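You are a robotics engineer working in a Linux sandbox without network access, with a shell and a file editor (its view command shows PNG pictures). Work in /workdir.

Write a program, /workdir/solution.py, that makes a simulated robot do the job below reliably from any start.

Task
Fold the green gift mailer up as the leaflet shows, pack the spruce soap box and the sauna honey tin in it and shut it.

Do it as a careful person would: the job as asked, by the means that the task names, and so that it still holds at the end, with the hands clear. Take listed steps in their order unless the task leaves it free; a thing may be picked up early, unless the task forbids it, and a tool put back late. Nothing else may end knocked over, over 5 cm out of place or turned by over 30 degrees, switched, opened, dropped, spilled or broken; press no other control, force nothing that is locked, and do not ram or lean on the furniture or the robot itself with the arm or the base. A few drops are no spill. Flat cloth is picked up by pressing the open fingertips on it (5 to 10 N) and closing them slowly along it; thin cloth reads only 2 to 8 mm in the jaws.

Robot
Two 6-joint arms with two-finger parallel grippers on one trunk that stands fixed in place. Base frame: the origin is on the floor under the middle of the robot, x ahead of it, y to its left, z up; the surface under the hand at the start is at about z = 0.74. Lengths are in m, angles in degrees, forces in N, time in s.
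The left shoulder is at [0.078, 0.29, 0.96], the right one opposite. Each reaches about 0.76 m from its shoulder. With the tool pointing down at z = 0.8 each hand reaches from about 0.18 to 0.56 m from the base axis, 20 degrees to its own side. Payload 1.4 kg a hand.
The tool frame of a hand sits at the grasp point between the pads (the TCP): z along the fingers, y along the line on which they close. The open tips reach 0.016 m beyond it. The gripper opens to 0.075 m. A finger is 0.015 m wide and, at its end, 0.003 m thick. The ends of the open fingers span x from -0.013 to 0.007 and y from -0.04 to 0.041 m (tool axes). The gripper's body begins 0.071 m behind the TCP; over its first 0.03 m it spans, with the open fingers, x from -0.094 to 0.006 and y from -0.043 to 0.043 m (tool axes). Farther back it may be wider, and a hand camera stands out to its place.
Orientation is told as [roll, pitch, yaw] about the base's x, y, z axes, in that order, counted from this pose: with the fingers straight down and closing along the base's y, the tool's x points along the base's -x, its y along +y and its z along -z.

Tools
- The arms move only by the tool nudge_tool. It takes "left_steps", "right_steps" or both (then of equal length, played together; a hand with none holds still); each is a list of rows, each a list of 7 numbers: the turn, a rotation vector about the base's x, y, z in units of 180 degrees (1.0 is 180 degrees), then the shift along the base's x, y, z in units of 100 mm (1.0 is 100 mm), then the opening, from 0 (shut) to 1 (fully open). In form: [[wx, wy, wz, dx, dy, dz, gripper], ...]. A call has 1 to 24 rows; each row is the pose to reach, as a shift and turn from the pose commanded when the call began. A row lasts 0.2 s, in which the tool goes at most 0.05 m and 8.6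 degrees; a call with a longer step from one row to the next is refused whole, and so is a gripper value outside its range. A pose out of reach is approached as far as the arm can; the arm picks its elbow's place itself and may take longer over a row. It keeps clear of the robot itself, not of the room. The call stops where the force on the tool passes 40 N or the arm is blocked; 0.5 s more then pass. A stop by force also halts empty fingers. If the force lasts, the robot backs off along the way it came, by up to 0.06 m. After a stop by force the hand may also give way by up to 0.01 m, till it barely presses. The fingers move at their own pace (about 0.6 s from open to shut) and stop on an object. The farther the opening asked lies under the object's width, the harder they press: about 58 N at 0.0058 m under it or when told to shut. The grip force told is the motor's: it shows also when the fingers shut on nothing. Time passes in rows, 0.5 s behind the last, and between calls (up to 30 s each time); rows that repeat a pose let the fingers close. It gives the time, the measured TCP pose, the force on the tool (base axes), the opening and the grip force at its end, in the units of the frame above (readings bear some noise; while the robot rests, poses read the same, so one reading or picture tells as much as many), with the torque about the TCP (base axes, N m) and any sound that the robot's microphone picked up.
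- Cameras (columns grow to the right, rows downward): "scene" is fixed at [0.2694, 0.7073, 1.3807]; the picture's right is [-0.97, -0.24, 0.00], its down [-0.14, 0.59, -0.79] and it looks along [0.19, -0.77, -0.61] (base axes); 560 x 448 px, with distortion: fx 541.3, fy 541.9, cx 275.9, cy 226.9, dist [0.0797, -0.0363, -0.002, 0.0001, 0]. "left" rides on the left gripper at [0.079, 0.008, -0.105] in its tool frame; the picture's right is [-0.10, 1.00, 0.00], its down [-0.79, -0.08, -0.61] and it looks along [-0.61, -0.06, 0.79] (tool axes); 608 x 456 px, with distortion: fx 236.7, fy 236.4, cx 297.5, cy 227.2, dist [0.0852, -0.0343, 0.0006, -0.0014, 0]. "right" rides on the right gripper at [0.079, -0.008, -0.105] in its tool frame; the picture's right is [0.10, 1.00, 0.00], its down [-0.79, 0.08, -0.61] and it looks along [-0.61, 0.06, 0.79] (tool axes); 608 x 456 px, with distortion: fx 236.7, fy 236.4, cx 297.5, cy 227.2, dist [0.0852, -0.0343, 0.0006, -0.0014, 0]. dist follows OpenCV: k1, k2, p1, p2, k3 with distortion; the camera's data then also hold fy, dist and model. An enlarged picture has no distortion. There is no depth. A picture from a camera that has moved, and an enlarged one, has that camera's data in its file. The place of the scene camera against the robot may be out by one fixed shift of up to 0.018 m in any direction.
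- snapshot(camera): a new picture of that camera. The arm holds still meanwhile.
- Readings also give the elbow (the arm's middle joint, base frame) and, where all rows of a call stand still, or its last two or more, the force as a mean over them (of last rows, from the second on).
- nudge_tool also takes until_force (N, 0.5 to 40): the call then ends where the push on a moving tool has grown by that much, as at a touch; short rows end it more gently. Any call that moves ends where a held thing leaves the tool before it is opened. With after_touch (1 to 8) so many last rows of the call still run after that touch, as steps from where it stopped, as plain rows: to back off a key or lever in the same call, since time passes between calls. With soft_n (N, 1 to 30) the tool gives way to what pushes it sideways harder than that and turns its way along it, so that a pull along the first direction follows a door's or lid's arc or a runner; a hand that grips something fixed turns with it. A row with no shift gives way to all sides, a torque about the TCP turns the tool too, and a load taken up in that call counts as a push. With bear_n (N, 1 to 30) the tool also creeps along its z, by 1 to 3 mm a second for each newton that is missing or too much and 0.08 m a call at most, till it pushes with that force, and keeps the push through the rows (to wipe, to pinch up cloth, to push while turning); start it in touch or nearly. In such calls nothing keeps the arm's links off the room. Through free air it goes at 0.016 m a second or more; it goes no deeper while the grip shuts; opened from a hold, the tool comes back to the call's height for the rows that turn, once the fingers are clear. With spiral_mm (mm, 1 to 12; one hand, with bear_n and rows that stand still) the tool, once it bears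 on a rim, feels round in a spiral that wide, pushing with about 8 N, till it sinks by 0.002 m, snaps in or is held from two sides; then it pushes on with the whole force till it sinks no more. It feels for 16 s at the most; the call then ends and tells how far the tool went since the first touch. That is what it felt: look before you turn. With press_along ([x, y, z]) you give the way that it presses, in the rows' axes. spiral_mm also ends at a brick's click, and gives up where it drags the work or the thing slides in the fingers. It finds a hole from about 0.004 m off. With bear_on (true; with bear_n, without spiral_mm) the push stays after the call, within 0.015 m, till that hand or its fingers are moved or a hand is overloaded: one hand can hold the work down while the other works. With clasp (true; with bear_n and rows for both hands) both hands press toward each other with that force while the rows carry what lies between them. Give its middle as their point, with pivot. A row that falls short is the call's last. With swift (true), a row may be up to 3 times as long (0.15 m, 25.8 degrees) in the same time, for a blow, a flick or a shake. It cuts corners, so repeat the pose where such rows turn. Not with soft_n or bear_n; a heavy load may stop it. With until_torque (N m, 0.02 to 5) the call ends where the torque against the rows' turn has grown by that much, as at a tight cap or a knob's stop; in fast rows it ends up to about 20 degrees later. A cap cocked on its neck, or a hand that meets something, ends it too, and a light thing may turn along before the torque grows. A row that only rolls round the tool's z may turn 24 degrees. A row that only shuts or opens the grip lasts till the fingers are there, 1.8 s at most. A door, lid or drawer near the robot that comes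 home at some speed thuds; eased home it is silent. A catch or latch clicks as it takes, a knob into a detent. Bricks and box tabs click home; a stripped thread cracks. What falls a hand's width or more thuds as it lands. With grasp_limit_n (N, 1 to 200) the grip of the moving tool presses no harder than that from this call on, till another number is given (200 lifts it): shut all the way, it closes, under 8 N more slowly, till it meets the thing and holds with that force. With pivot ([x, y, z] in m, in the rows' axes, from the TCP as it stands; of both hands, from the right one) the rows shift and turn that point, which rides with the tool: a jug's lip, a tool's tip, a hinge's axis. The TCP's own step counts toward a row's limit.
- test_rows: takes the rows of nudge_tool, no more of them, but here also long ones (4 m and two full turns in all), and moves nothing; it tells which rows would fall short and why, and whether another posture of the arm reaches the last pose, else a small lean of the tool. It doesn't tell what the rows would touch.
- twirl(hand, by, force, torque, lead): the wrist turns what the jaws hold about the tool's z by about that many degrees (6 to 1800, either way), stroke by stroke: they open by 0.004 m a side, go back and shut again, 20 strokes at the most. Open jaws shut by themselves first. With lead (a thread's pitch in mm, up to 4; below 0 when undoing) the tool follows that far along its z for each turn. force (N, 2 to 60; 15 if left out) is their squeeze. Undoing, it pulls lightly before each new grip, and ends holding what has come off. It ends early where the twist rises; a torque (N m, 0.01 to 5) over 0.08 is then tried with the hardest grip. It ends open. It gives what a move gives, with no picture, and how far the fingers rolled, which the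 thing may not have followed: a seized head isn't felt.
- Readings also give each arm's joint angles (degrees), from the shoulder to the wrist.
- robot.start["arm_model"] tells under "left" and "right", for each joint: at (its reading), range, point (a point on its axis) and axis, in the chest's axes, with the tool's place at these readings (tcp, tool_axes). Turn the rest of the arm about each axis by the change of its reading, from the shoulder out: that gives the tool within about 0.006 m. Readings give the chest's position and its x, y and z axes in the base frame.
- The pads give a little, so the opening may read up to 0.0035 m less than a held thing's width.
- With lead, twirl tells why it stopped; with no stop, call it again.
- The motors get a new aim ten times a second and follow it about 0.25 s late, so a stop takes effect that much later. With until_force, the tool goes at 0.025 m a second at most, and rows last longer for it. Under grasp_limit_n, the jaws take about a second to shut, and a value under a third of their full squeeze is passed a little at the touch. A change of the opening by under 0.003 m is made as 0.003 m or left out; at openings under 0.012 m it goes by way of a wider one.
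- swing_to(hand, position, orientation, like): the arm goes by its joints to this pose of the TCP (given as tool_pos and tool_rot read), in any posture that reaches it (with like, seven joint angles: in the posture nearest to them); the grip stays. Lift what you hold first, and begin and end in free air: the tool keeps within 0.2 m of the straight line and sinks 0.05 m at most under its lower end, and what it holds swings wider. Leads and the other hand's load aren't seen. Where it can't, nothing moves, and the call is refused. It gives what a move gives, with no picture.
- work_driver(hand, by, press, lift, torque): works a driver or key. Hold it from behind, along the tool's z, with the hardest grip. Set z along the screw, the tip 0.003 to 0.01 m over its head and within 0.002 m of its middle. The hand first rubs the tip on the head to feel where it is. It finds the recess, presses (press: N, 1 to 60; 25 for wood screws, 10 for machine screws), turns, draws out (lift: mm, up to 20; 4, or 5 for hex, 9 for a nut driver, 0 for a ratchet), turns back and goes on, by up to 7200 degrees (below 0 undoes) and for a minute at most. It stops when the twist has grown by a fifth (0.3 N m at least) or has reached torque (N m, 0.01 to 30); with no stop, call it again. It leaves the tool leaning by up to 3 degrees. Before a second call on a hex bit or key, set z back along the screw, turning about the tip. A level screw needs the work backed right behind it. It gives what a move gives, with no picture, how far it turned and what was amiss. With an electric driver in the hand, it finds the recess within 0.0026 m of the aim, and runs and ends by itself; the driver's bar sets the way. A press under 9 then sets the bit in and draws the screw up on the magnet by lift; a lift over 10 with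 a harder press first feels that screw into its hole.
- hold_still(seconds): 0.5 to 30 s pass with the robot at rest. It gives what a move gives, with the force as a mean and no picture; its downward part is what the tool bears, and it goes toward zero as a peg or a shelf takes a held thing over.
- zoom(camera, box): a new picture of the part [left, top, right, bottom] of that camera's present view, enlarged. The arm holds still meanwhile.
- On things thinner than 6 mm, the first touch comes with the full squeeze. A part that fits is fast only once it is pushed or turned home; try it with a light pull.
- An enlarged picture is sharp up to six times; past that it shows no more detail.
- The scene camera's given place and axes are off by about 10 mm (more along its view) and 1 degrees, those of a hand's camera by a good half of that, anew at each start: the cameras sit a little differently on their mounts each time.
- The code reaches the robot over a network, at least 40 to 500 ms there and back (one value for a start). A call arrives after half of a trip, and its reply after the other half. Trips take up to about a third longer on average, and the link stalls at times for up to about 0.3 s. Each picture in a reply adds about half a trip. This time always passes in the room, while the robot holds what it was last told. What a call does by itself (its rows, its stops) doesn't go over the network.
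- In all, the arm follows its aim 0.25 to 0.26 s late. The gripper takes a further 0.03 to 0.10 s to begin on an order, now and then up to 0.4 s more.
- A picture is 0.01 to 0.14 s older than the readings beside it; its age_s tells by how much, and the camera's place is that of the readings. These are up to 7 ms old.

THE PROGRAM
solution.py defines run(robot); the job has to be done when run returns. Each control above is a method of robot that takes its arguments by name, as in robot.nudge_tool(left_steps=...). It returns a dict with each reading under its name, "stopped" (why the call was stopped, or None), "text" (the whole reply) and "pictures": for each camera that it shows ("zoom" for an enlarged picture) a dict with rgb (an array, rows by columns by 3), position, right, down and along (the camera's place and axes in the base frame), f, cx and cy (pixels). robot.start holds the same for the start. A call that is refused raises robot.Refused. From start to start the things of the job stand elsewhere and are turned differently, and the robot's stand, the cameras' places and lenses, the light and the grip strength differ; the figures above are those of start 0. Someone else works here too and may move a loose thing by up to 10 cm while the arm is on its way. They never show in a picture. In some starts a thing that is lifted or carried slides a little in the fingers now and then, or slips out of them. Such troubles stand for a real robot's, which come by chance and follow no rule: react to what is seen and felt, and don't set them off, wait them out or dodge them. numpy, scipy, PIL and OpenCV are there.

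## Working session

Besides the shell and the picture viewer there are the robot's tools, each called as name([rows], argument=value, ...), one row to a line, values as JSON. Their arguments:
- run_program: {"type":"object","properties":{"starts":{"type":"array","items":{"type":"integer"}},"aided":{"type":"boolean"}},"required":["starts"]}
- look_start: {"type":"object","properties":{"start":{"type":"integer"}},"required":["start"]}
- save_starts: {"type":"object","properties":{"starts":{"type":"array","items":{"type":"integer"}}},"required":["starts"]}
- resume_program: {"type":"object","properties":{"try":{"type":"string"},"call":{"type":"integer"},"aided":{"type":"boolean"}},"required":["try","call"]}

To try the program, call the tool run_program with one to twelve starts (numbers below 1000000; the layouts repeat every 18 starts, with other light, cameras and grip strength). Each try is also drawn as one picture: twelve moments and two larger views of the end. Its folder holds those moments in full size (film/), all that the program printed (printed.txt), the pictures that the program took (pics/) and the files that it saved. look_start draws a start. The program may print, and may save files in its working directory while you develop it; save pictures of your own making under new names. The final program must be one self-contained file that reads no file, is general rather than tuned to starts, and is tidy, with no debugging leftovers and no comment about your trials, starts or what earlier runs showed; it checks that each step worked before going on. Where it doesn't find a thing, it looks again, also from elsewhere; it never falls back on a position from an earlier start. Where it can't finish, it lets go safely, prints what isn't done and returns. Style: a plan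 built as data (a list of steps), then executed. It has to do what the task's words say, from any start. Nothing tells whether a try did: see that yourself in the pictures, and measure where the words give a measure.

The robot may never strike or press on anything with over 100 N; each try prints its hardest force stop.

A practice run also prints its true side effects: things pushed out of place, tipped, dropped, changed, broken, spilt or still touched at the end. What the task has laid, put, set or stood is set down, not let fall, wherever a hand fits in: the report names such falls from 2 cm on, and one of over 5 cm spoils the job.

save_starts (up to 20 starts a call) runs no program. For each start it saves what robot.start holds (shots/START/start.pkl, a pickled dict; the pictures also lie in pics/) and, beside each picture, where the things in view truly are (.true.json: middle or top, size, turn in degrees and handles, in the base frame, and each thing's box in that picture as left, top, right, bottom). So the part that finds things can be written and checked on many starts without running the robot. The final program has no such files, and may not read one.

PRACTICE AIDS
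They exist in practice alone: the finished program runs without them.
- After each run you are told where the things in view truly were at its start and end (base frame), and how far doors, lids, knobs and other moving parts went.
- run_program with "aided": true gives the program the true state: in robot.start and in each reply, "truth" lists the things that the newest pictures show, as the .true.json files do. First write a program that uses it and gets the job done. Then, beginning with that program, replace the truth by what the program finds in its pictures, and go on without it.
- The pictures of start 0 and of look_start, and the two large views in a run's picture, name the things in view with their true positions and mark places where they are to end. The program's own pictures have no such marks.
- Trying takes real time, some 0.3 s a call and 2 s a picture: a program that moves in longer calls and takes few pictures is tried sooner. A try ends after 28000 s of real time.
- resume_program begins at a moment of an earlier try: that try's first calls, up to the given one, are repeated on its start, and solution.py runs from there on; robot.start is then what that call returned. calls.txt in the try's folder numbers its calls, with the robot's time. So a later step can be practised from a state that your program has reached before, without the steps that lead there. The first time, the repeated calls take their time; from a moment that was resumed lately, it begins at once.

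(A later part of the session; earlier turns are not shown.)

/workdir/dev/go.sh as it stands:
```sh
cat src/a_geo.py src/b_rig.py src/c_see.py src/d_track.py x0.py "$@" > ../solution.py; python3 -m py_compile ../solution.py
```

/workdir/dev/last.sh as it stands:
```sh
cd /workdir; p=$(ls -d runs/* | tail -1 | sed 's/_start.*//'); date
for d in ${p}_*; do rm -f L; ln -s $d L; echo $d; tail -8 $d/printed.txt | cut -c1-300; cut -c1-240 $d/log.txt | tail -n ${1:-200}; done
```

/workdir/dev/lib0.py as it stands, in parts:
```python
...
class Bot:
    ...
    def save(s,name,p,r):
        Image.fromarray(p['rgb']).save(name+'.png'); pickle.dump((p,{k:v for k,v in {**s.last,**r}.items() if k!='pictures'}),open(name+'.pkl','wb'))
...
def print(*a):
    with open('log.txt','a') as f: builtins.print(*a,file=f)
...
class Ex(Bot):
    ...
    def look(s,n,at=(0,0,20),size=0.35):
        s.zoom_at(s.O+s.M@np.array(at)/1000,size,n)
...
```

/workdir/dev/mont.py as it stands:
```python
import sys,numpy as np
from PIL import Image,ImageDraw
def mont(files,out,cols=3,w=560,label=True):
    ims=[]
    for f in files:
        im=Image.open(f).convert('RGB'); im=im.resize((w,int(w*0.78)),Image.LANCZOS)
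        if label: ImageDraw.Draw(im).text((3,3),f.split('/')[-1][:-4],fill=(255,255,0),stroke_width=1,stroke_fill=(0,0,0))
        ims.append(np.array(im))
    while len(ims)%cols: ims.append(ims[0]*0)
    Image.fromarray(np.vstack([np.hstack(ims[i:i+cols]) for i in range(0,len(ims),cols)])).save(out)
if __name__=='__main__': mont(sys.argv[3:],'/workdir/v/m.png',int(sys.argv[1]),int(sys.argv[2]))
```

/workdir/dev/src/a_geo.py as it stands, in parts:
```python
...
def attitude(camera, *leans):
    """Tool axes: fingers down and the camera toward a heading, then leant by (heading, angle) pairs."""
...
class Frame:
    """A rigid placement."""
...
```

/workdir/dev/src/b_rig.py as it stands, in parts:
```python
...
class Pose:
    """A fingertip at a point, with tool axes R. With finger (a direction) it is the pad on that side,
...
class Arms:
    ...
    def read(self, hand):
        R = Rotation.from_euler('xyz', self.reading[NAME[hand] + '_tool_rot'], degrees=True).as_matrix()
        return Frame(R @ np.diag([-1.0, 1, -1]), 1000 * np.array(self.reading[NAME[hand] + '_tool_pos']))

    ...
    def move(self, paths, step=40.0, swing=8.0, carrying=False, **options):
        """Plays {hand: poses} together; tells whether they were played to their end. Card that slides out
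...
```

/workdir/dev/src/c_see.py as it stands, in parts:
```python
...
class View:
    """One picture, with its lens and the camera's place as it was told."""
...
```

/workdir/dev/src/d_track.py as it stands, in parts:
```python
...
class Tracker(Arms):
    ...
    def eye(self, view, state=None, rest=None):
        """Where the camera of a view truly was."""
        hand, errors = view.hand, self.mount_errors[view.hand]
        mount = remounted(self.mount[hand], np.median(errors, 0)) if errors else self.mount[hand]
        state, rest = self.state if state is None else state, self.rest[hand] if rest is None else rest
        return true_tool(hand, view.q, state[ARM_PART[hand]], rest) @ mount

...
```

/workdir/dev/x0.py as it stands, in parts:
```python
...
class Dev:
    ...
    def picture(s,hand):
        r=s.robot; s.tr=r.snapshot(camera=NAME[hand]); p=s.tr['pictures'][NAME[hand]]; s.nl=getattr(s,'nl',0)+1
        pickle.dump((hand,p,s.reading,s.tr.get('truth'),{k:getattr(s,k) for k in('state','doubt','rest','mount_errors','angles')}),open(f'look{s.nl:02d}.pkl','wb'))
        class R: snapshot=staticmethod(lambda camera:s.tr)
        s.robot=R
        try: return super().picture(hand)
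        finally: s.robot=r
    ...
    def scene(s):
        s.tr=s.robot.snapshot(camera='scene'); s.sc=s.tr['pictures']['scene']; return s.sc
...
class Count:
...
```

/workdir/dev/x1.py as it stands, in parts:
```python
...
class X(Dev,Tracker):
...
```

```bash
sh /workdir/dev/last.sh | sed -E 's/ (lbe|rbe|lfe|rfe|li|lo|lt|ri|ro|rt|B|F)=[0-9]+//g'; python3 /workdir/dev/mont.py 3 500 /workdir/L/a?.png
```

```text
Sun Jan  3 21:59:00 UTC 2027
runs/066_start13
pinch r 58,19,190 e-3,-1,-0 F4,3,4 g2/14.5 | lw=86 L=-2 rw=84
T25 r 41,19,188 e-11,-1,-1 F-0,0,6 g3/14.9 | lw=86 rw=84 T=17
T50 r 47,19,182 e-6,-1,-1 F-1,2,3 g3/15.2 | lw=86 L=-3 rw=84 T=45
T72 r 50,19,175 e-5,-1,-2 F-2,0,2 g3/15.3 | lw=86 L=-6 rw=84 T=66
T93 r 58,20,167 e-3,-0,-1 F-1,1,2 g3/15.2 | lw=86 L=-10 rw=84 T=88
off r -1,6,223 e-2,4,3 F2,2,1 g40/0.0 | lw=86 rw=84 T=42
   look32 r 1.10 d5,6,-1 L=-3 T=47 | lw=86 rw=84 T=42
== ckpt tuck call 307 t=382.8
above r 44,19,199 e-1,-1,-2 F4,2,1 g43/0.0 | lw=86 rw=84 T=42
0,51 r 27,17,187 e-2,-3,-3 F2,1,2 g43/0.0 | lw=86 L=4 rw=84 T=49
8,62 r 8,17,179 e1,-3,-2 F3,1,2 g43/0.1 | lw=86 L=10 rw=84 T=56
18,74 r -11,17,165 e3,-3,1 F3,2,3 g43/0.0 | lw=86 L=19 rw=84 T=65
30,86 r -26,17,143 e5,-3,3 F1,1,5 g43/0.0 | lw=86 L=29 rw=86 T=81
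42,98 r -32,19,123 e9,-1,8 F1,-1,5 g43/0.0 | lw=86 L=29 rw=86 T=103
52,108 r -26,20,108 e17,0,14 F-1,-1,4 g43/1.1 | lw=88 L=34 rw=87 T=118
58,115 r -36,18,88 e6,-2,5 F-2,-2,5 g43/1.9 | lw=89 L=46 rw=88 T=117
63,113 r -37,19,81 e7,-1,7 F-3,-4,5 g41/1.9 | lw=89 L=51 rw=88 T=118
68,108 r -42,20,74 e6,-0,8 F-2,-1,5 g41/2.4 | lw=89 L=58 rw=88 T=115
-56,71 r -53,22,75 e3,2,4 F3,-0,-0 g41/1.8 | lw=89 L=61 rw=88 T=106
-64,72 r -63,21,74 e1,1,2 F3,2,-0 g41/1.4 | lw=88 L=65 rw=88 T=105 M-2,-1,0 y0 t0
-66,58 r -70,20,57 e-4,0,-1 F0,0,4 g41/0.6 | lw=88 L=77 rw=89 T=100 M-2,-1,0 y0 t0
-66,46 r -72,20,43 e-6,0,-3 F-0,-0,4 g41/1.0 | lw=88 L=86 rw=89 T=93 M-2,-1,0 y0 t0
-66,41 r -72,20,38 e-6,-0,-3 F0,-0,4 g41/0.9 | lw=88 L=89 rw=89 T=90 M-2,-1,0 y0 t0
-66,40 r -75,21,34 e-9,1,-6 F2,-0,5 g41/1.6 | lw=88 L=91 rw=89 T=88 M-2,-1,0 y0 t0
end r -108,-9,101 e-0,5,2 F1,1,0 g41/0.0 | lw=88 L=91 rw=89 T=88 M-2,-1,0 y0 t0
end r -111,-15,98 e-3,-1,-1 F2,2,-1 g41/0.1 | lw=88 L=91 rw=89 T=88 M-2,-1,0 y0 t0
== ckpt shut1 call 345 t=408.7
```

View /workdir/v/m.png

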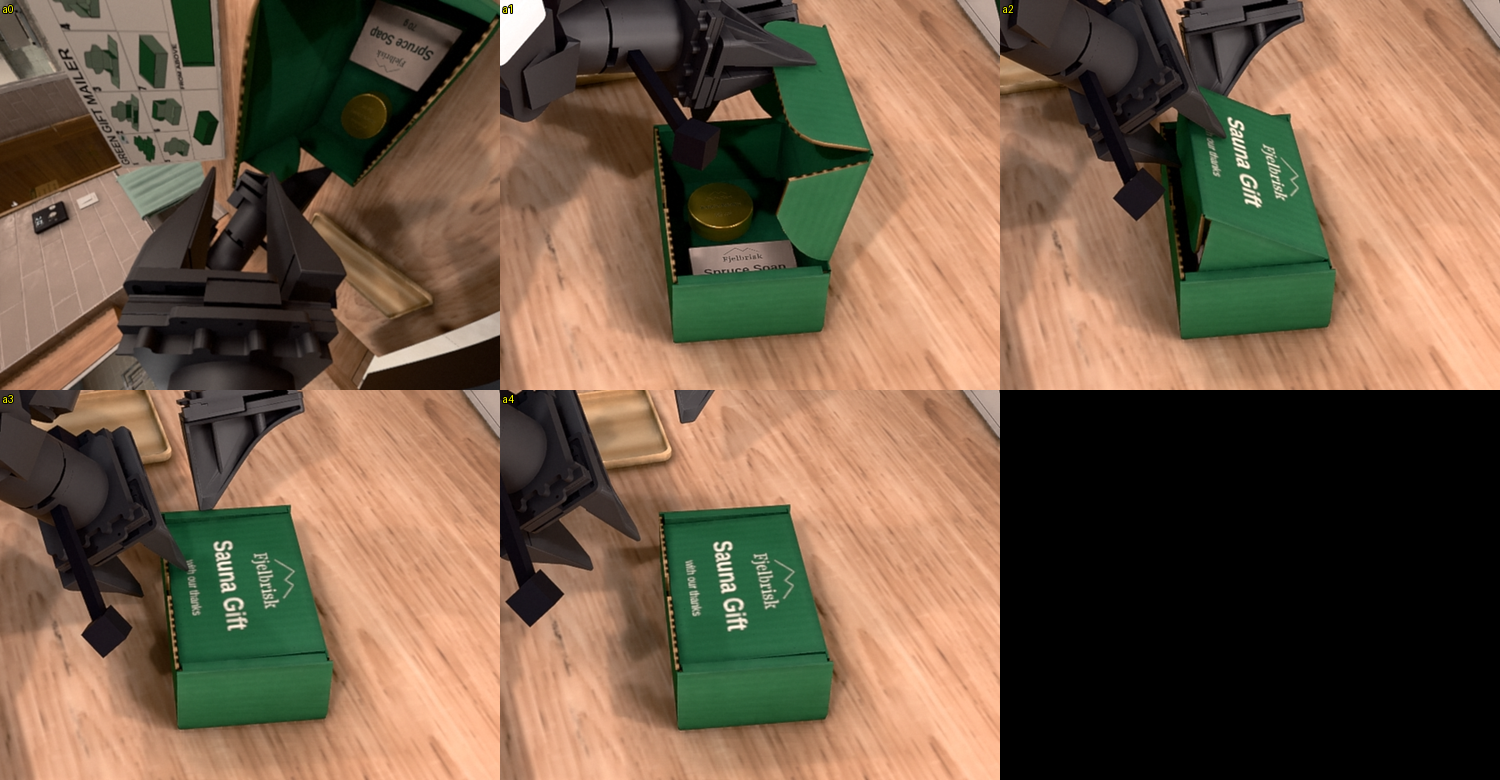

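```bash
cd /workdir/dev; cat > v6.py <<'E'
import pickle,json
for f in('a_geo','b_rig','c_see','d_track'): exec(open(f'/workdir/dev/src/{f}.py').read())
np.set_printoptions(precision=2,suppress=True,linewidth=200)
def truth(n):
    T={}
    for c in('scene','left','right'):
        for t in json.load(open(f'/workdir/shots/{n}/pics/000_{c}.true.json'))['things']: T[t['name']]=t
    return T
def start(n): return pickle.load(open(f'/workdir/shots/{n}/start.pkl','rb'))
if __name__=='__main__':
  from PIL import Image
  rows=[]
  for n in range(18):
    S=start(n); v=View(S['pictures']['left']); r,g,b=cv2.split(cv2.GaussianBlur(v.rgb,(0,0),1)+4)
    ch=np.log(b/g); ye=np.log(g/r)
    im=np.hstack([v.rgb[:300,150:],np.dstack([np.clip(200+ch*170,0,255)]*3)[:300,150:],np.dstack([np.clip(128+(ye-.9*ch)*300,0,255)]*3)[:300,150:]]).astype(np.uint8)
    rows.append(cv2.resize(im,None,fx=.48,fy=.48,interpolation=cv2.INTER_AREA))
    t=truth(n); print(n,[(k[:9],np.round(np.array(t[k]['centre'])*1000)[:2],t[k]['yaw']) for k in t if 'tray' in k],[k for k in t if 'mailer' not in k and 'tray' not in k and 'soap' not in k and 'tin' not in k],S['pictures']['scene']['position'])
  Image.fromarray(np.vstack([np.hstack(rows[i:i+3]) for i in range(0,18,3)])).save('/workdir/v/m.png')
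E
python3 v6.py
```

```text
0 [('small ord', array([348., 212.]), 115.0)] [] [0.27 0.71 1.38]
1 [] ['water jug'] [0.24 0.59 1.61]
2 [] ['water jug'] [ 0.37 -0.65  1.46]
3 [] ['water jug'] [ 0.08 -0.94  1.68]
4 [('small ord', array([375., 176.]), -9.0)] [] [ 0.15 -0.78  1.39]
5 [('small ord', array([391., 289.]), 30.0)] [] [0.24 0.83 1.38]
6 [('small ord', array([297., 277.]), 19.0)] [] [0.1  0.68 1.44]
7 [('small ord', array([356., 272.]), -84.0)] [] [0.15 0.67 1.45]
8 [('small ord', array([322., 186.]), -44.0)] [] [ 0.28 -0.75  1.45]
9 [] [] [0.26 0.51 1.7 ]
10 [('small ord', array([362., 218.]), -129.0)] [] [ 0.15 -0.55  1.54]
11 [('small ord', array([349., 193.]), -58.0)] [] [ 0.06 -0.83  1.66]
12 [('small ord', array([565., 317.]), -118.0)] [] [ 0.27 -0.54  1.57]
13 [('small ord', array([315., 179.]), -95.0)] [] [ 0.15 -0.71  1.38]
14 [] [] [0.28 1.05 1.6 ]
15 [] [] [0.16 0.57 1.6 ]
16 [('small ord', array([338., 251.]), -103.0)] [] [ 0.29 -0.49  1.56]
17 [] ['water jug'] [ 0.11 -0.58  1.48]
```

View /workdir/v/m.png

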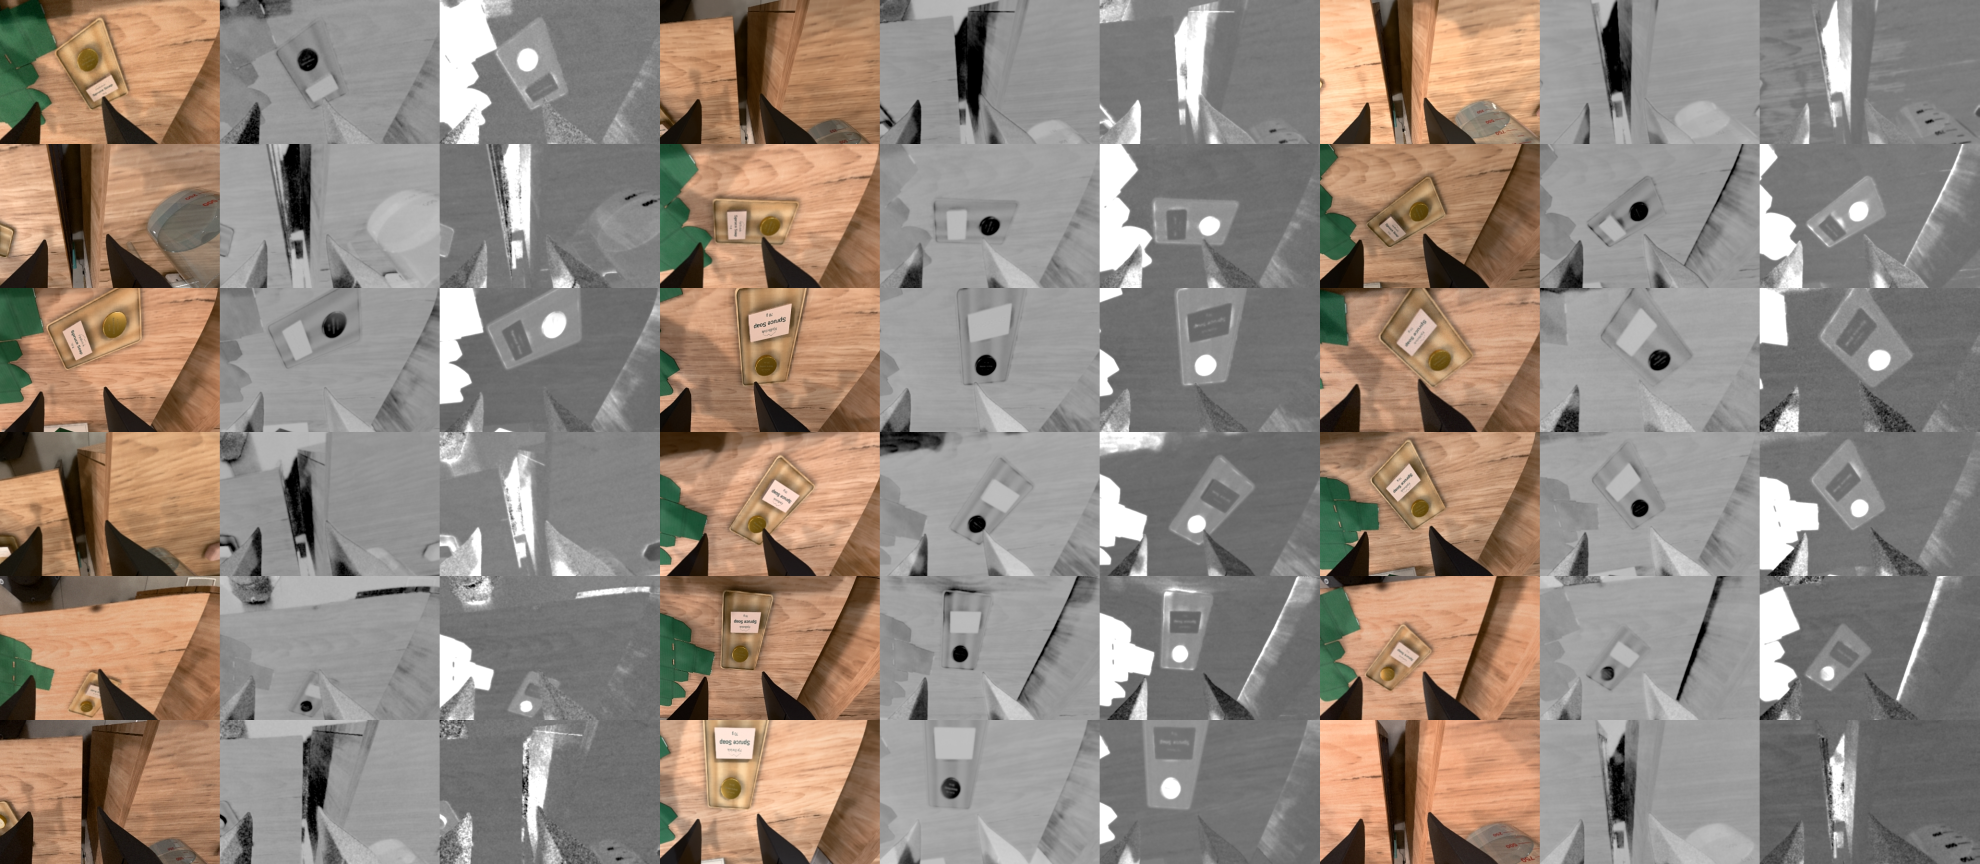

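```bash
cd /workdir/dev; python3 - <<'E'
__name__='x'; exec(open('v6.py').read())
for n in range(18):
    S=start(n); t=truth(n); j=t.get('water jug')
    print(n,*[(np.round(np.array(S[h+'_tool_pos'])*1000).astype(int).tolist(),np.round(S[h+'_tool_rot']).astype(int).tolist()) for h in('left','right')],j and (j['centre'],j['size']))
E
python3 mont.py 3 600 ../shots/{1,3,9,17,15,2}/pics/000_scene.png 2>/dev/null || python3 mont.py 3 600 ../shots/1/pics/000_scene.png ../shots/3/pics/000_scene.png ../shots/9/pics/000_scene.png ../shots/17/pics/000_scene.png ../shots/15/pics/000_scene.png ../shots/2/pics/000_scene.png
```

```text
0 ([301, 145, 973], [0, 0, 0]) ([320, -95, 953], [1, 0, 0]) None
1 ([280, 433, 952], [0, 1, 1]) ([298, -152, 1016], [0, 0, 1]) ([0.485, 0.67, 0.912], [0.173, 0.12, 0.145])
2 ([331, 518, 954], [0, 0, 1]) ([355, -174, 953], [0, 0, 1]) ([0.485, 0.72, 0.912], [0.173, 0.12, 0.145])
3 ([347, 493, 953], [0, 0, 1]) ([300, -146, 1023], [1, 0, 0]) ([0.385, 0.67, 0.912], [0.173, 0.12, 0.145])
4 ([314, 117, 953], [0, 0, 0]) ([308, -129, 1006], [1, 0, 1]) None
5 ([298, 258, 987], [0, 0, 0]) ([272, -19, 977], [1, 0, 1]) None
6 ([324, 225, 991], [0, 0, 0]) ([270, -44, 952], [0, 0, 1]) None
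7 ([348, 186, 953], [-1, 0, -1]) ([311, -120, 980], [0, 0, 1]) None
8 ([323, 90, 953], [0, 0, -1]) ([360, -228, 953], [0, 0, 1]) None
9 ([288, 414, 987], [0, 0, 1]) ([328, -220, 952], [0, 0, 0]) None
10 ([315, 111, 953], [-1, 0, -1]) ([345, -191, 953], [1, 0, 0]) None
11 ([308, 133, 1000], [0, -1, 0]) ([359, -163, 954], [0, 0, 0]) None
12 ([309, 248, 998], [0, 0, 0]) ([292, -412, 985], [0, 0, -1]) None
13 ([300, 146, 1010], [-1, 0, -1]) ([314, -112, 953], [1, 0, 0]) None
14 ([317, 239, 1017], [0, 0, 0]) ([324, -86, 953], [0, 0, 1]) None
15 ([263, 462, 975], [0, 0, 0]) ([313, -117, 953], [1, 0, 0]) None
16 ([366, 232, 953], [0, 0, 0]) ([265, -82, 1004], [1, -2, 1]) None
17 ([355, 488, 951], [1, 0, 0]) ([303, -141, 1000], [0, 0, 1]) ([0.485, 0.67, 0.912], [0.173, 0.12, 0.145])
```

View /workdir/v/m.png

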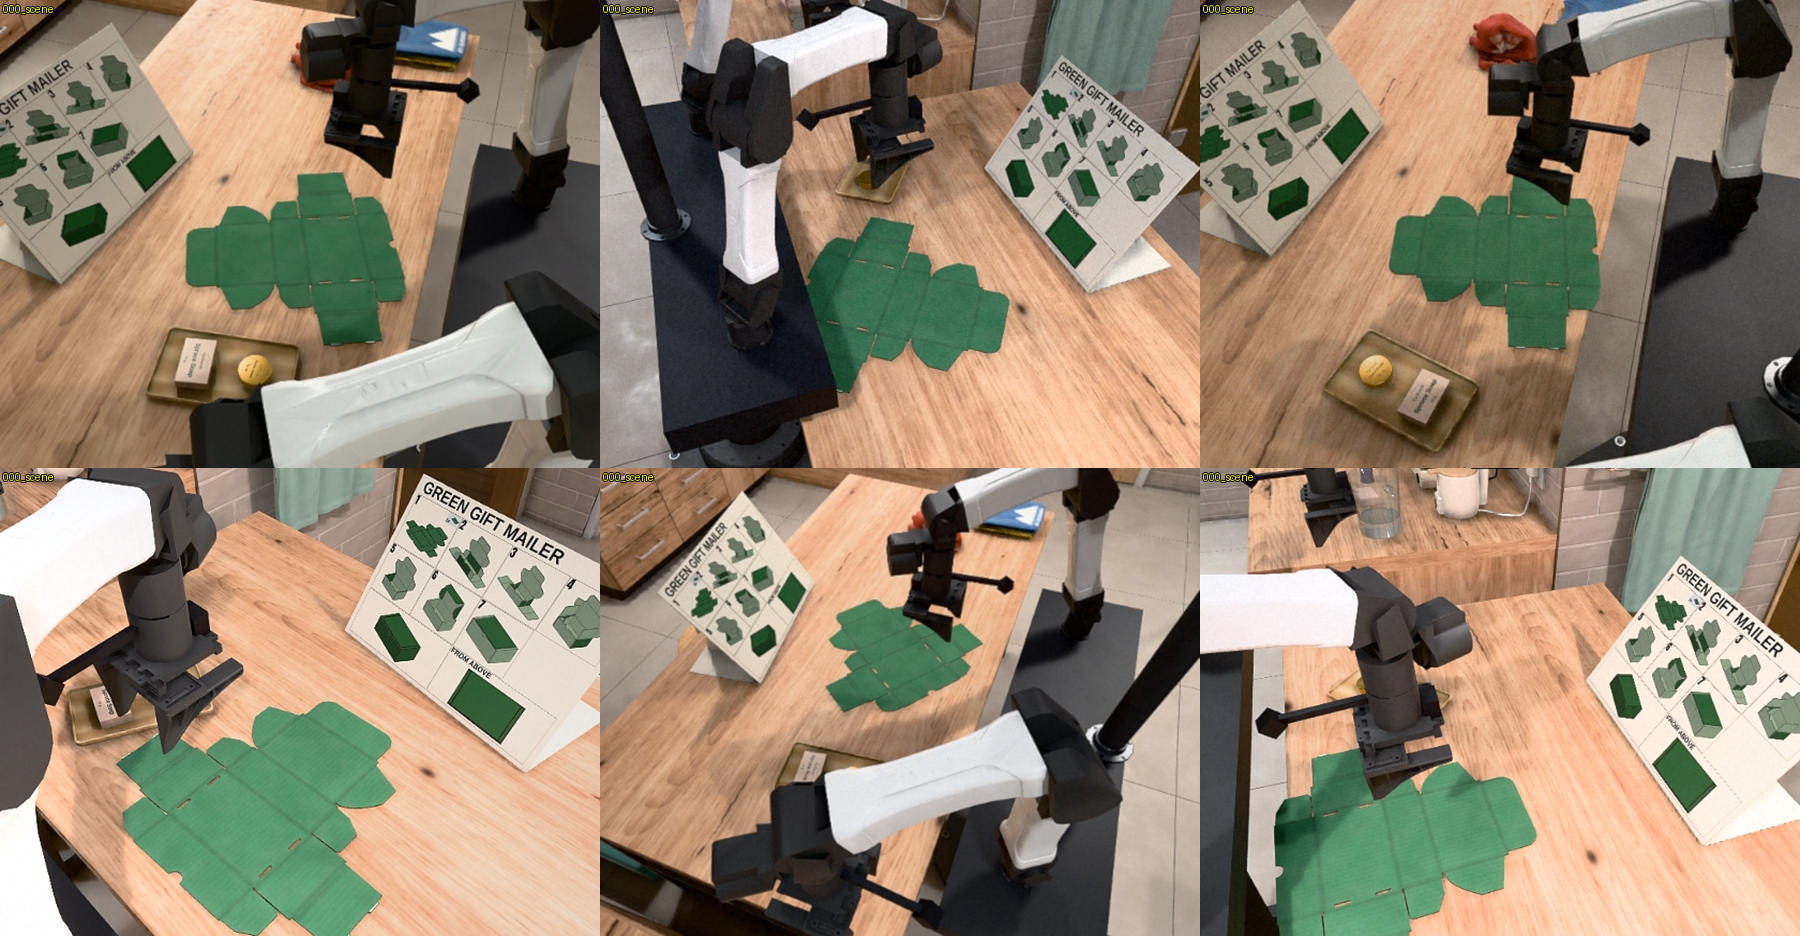

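```bash
cd /workdir/dev; ls ../runs/062_start13 | tr '\n' ' '; python3 - <<'E'
__name__='x'; exec(open('v6.py').read())
from PIL import Image
rows=[]
for f in('062_start13/pk1','062_start13/pk0','062_start13/ov1','066_start13/a0'):
    v=View(pickle.load(open(f'../runs/{f}.pkl','rb'))[0]); r,g,b=cv2.split(cv2.GaussianBlur(v.rgb,(0,0),1)+4)
    ch=np.log(b/g); ye=np.log(g/r)
    rows.append(np.hstack([v.rgb[:270,60:560],np.dstack([np.clip(200+ch*250,0,255)]*3)[:270,60:560],np.dstack([np.clip(200+np.log(b/r)*200,0,255)]*3)[:270,60:560]]).astype(np.uint8))
Image.fromarray(np.vstack(rows)).save('/workdir/v/m.png')
E
```

```text
a1.pkl a1.png calls.txt ck_pack.pkl ck_wingL.pkl ck_wingR.pkl film.png log.txt look24.pkl look25.pkl look26.pkl look27.pkl look28.pkl look29.pkl look30.pkl ov0.pkl ov0.png ov1.pkl ov1.png pk0.pkl pk0.png pk1.pkl pk1.png printed.txt solution.py 
```

View /workdir/v/m.png

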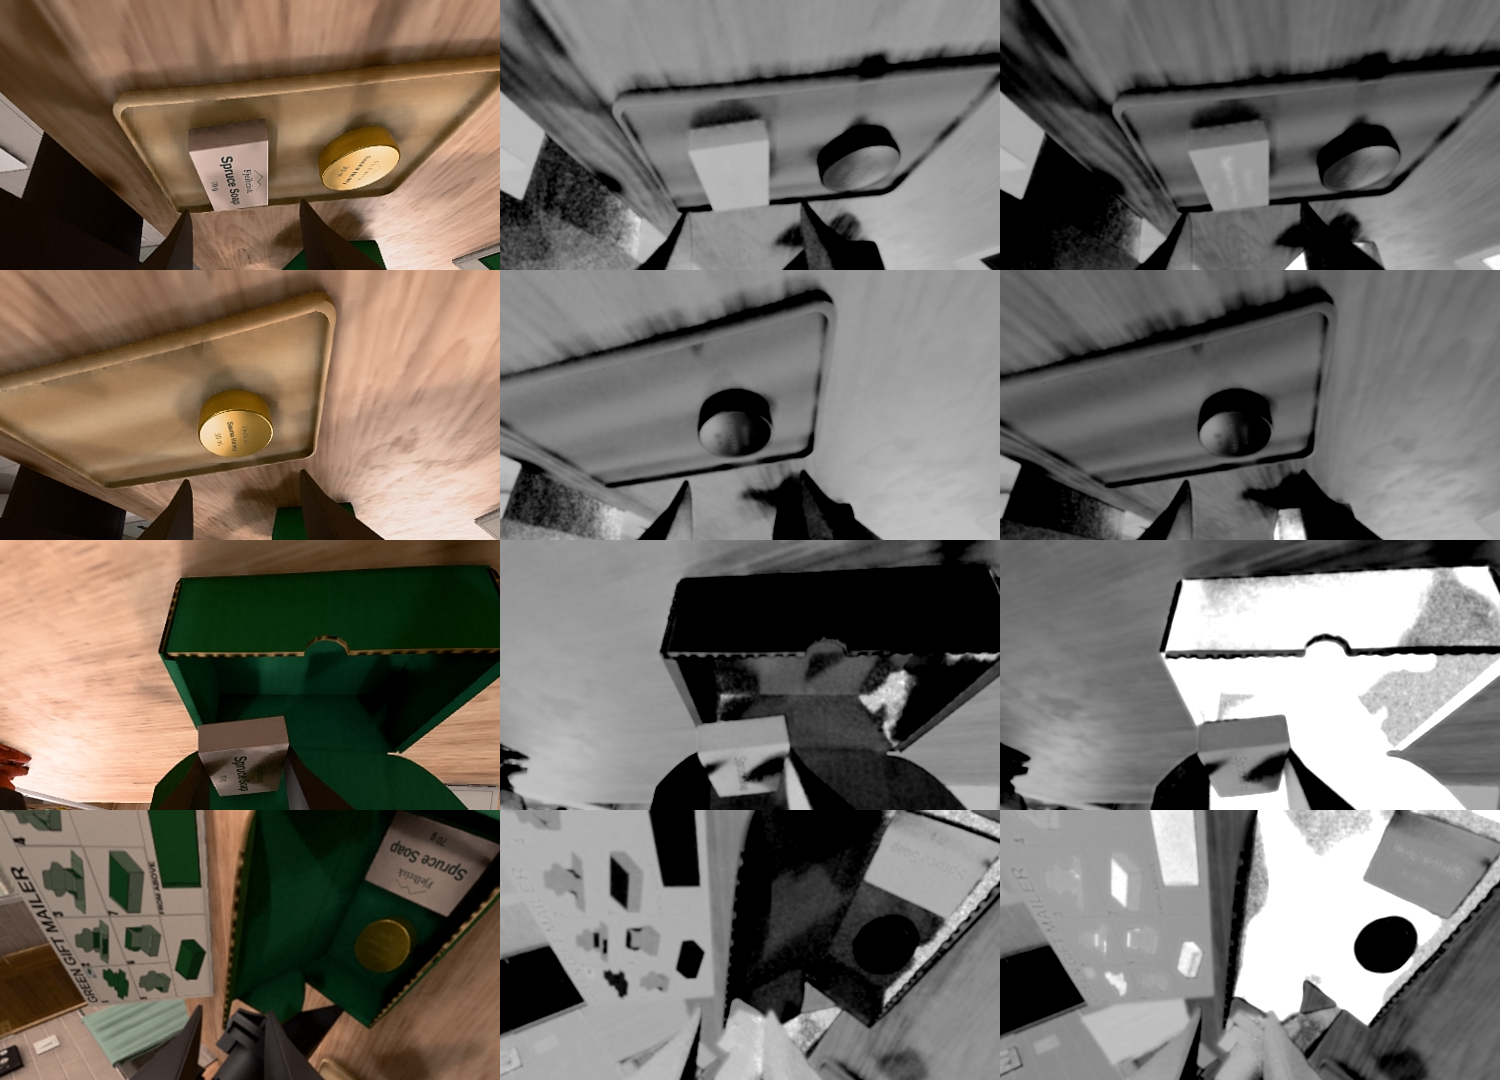

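```bash
cd /workdir/dev; cat > e17.py <<'E'
def run(robot):
    b=X(Count(robot)); b.state[22:]=(330,-130,0); out=[]
    def lk(h,m):
        v=b.picture(h); b.picture=lambda h:v; ok=b.look(h,m); del b.picture; out.append((v,b.eye(v),b.work,b.share)); print(h,round(b.share,2),b.state[22:])
    lk(R,200); lk(L,.5)
    for ps in ({L:(370,230,110),R:(340,-200,-110)},{L:(340,60,110),R:(370,-330,-125)}):
        w=b.work; b.work=Frame(); b.move({h:[Pose((x,y,900),attitude(c,(c,8)),72)] for h,(x,y,c) in ps.items()}); b.work=w; lk(R,.5); lk(L,.5)
    b.scene(); pickle.dump(([(dict(rgb=v.rgb.astype(np.uint8),focal=v.focal,centre=v.centre,dist=v.dist),e,w,s) for v,e,w,s in out],b.tr.get('truth'),b.sc),open('survey.pkl','wb'))
E
sh go.sh x1.py e17.py
```

```text
(no output)
```

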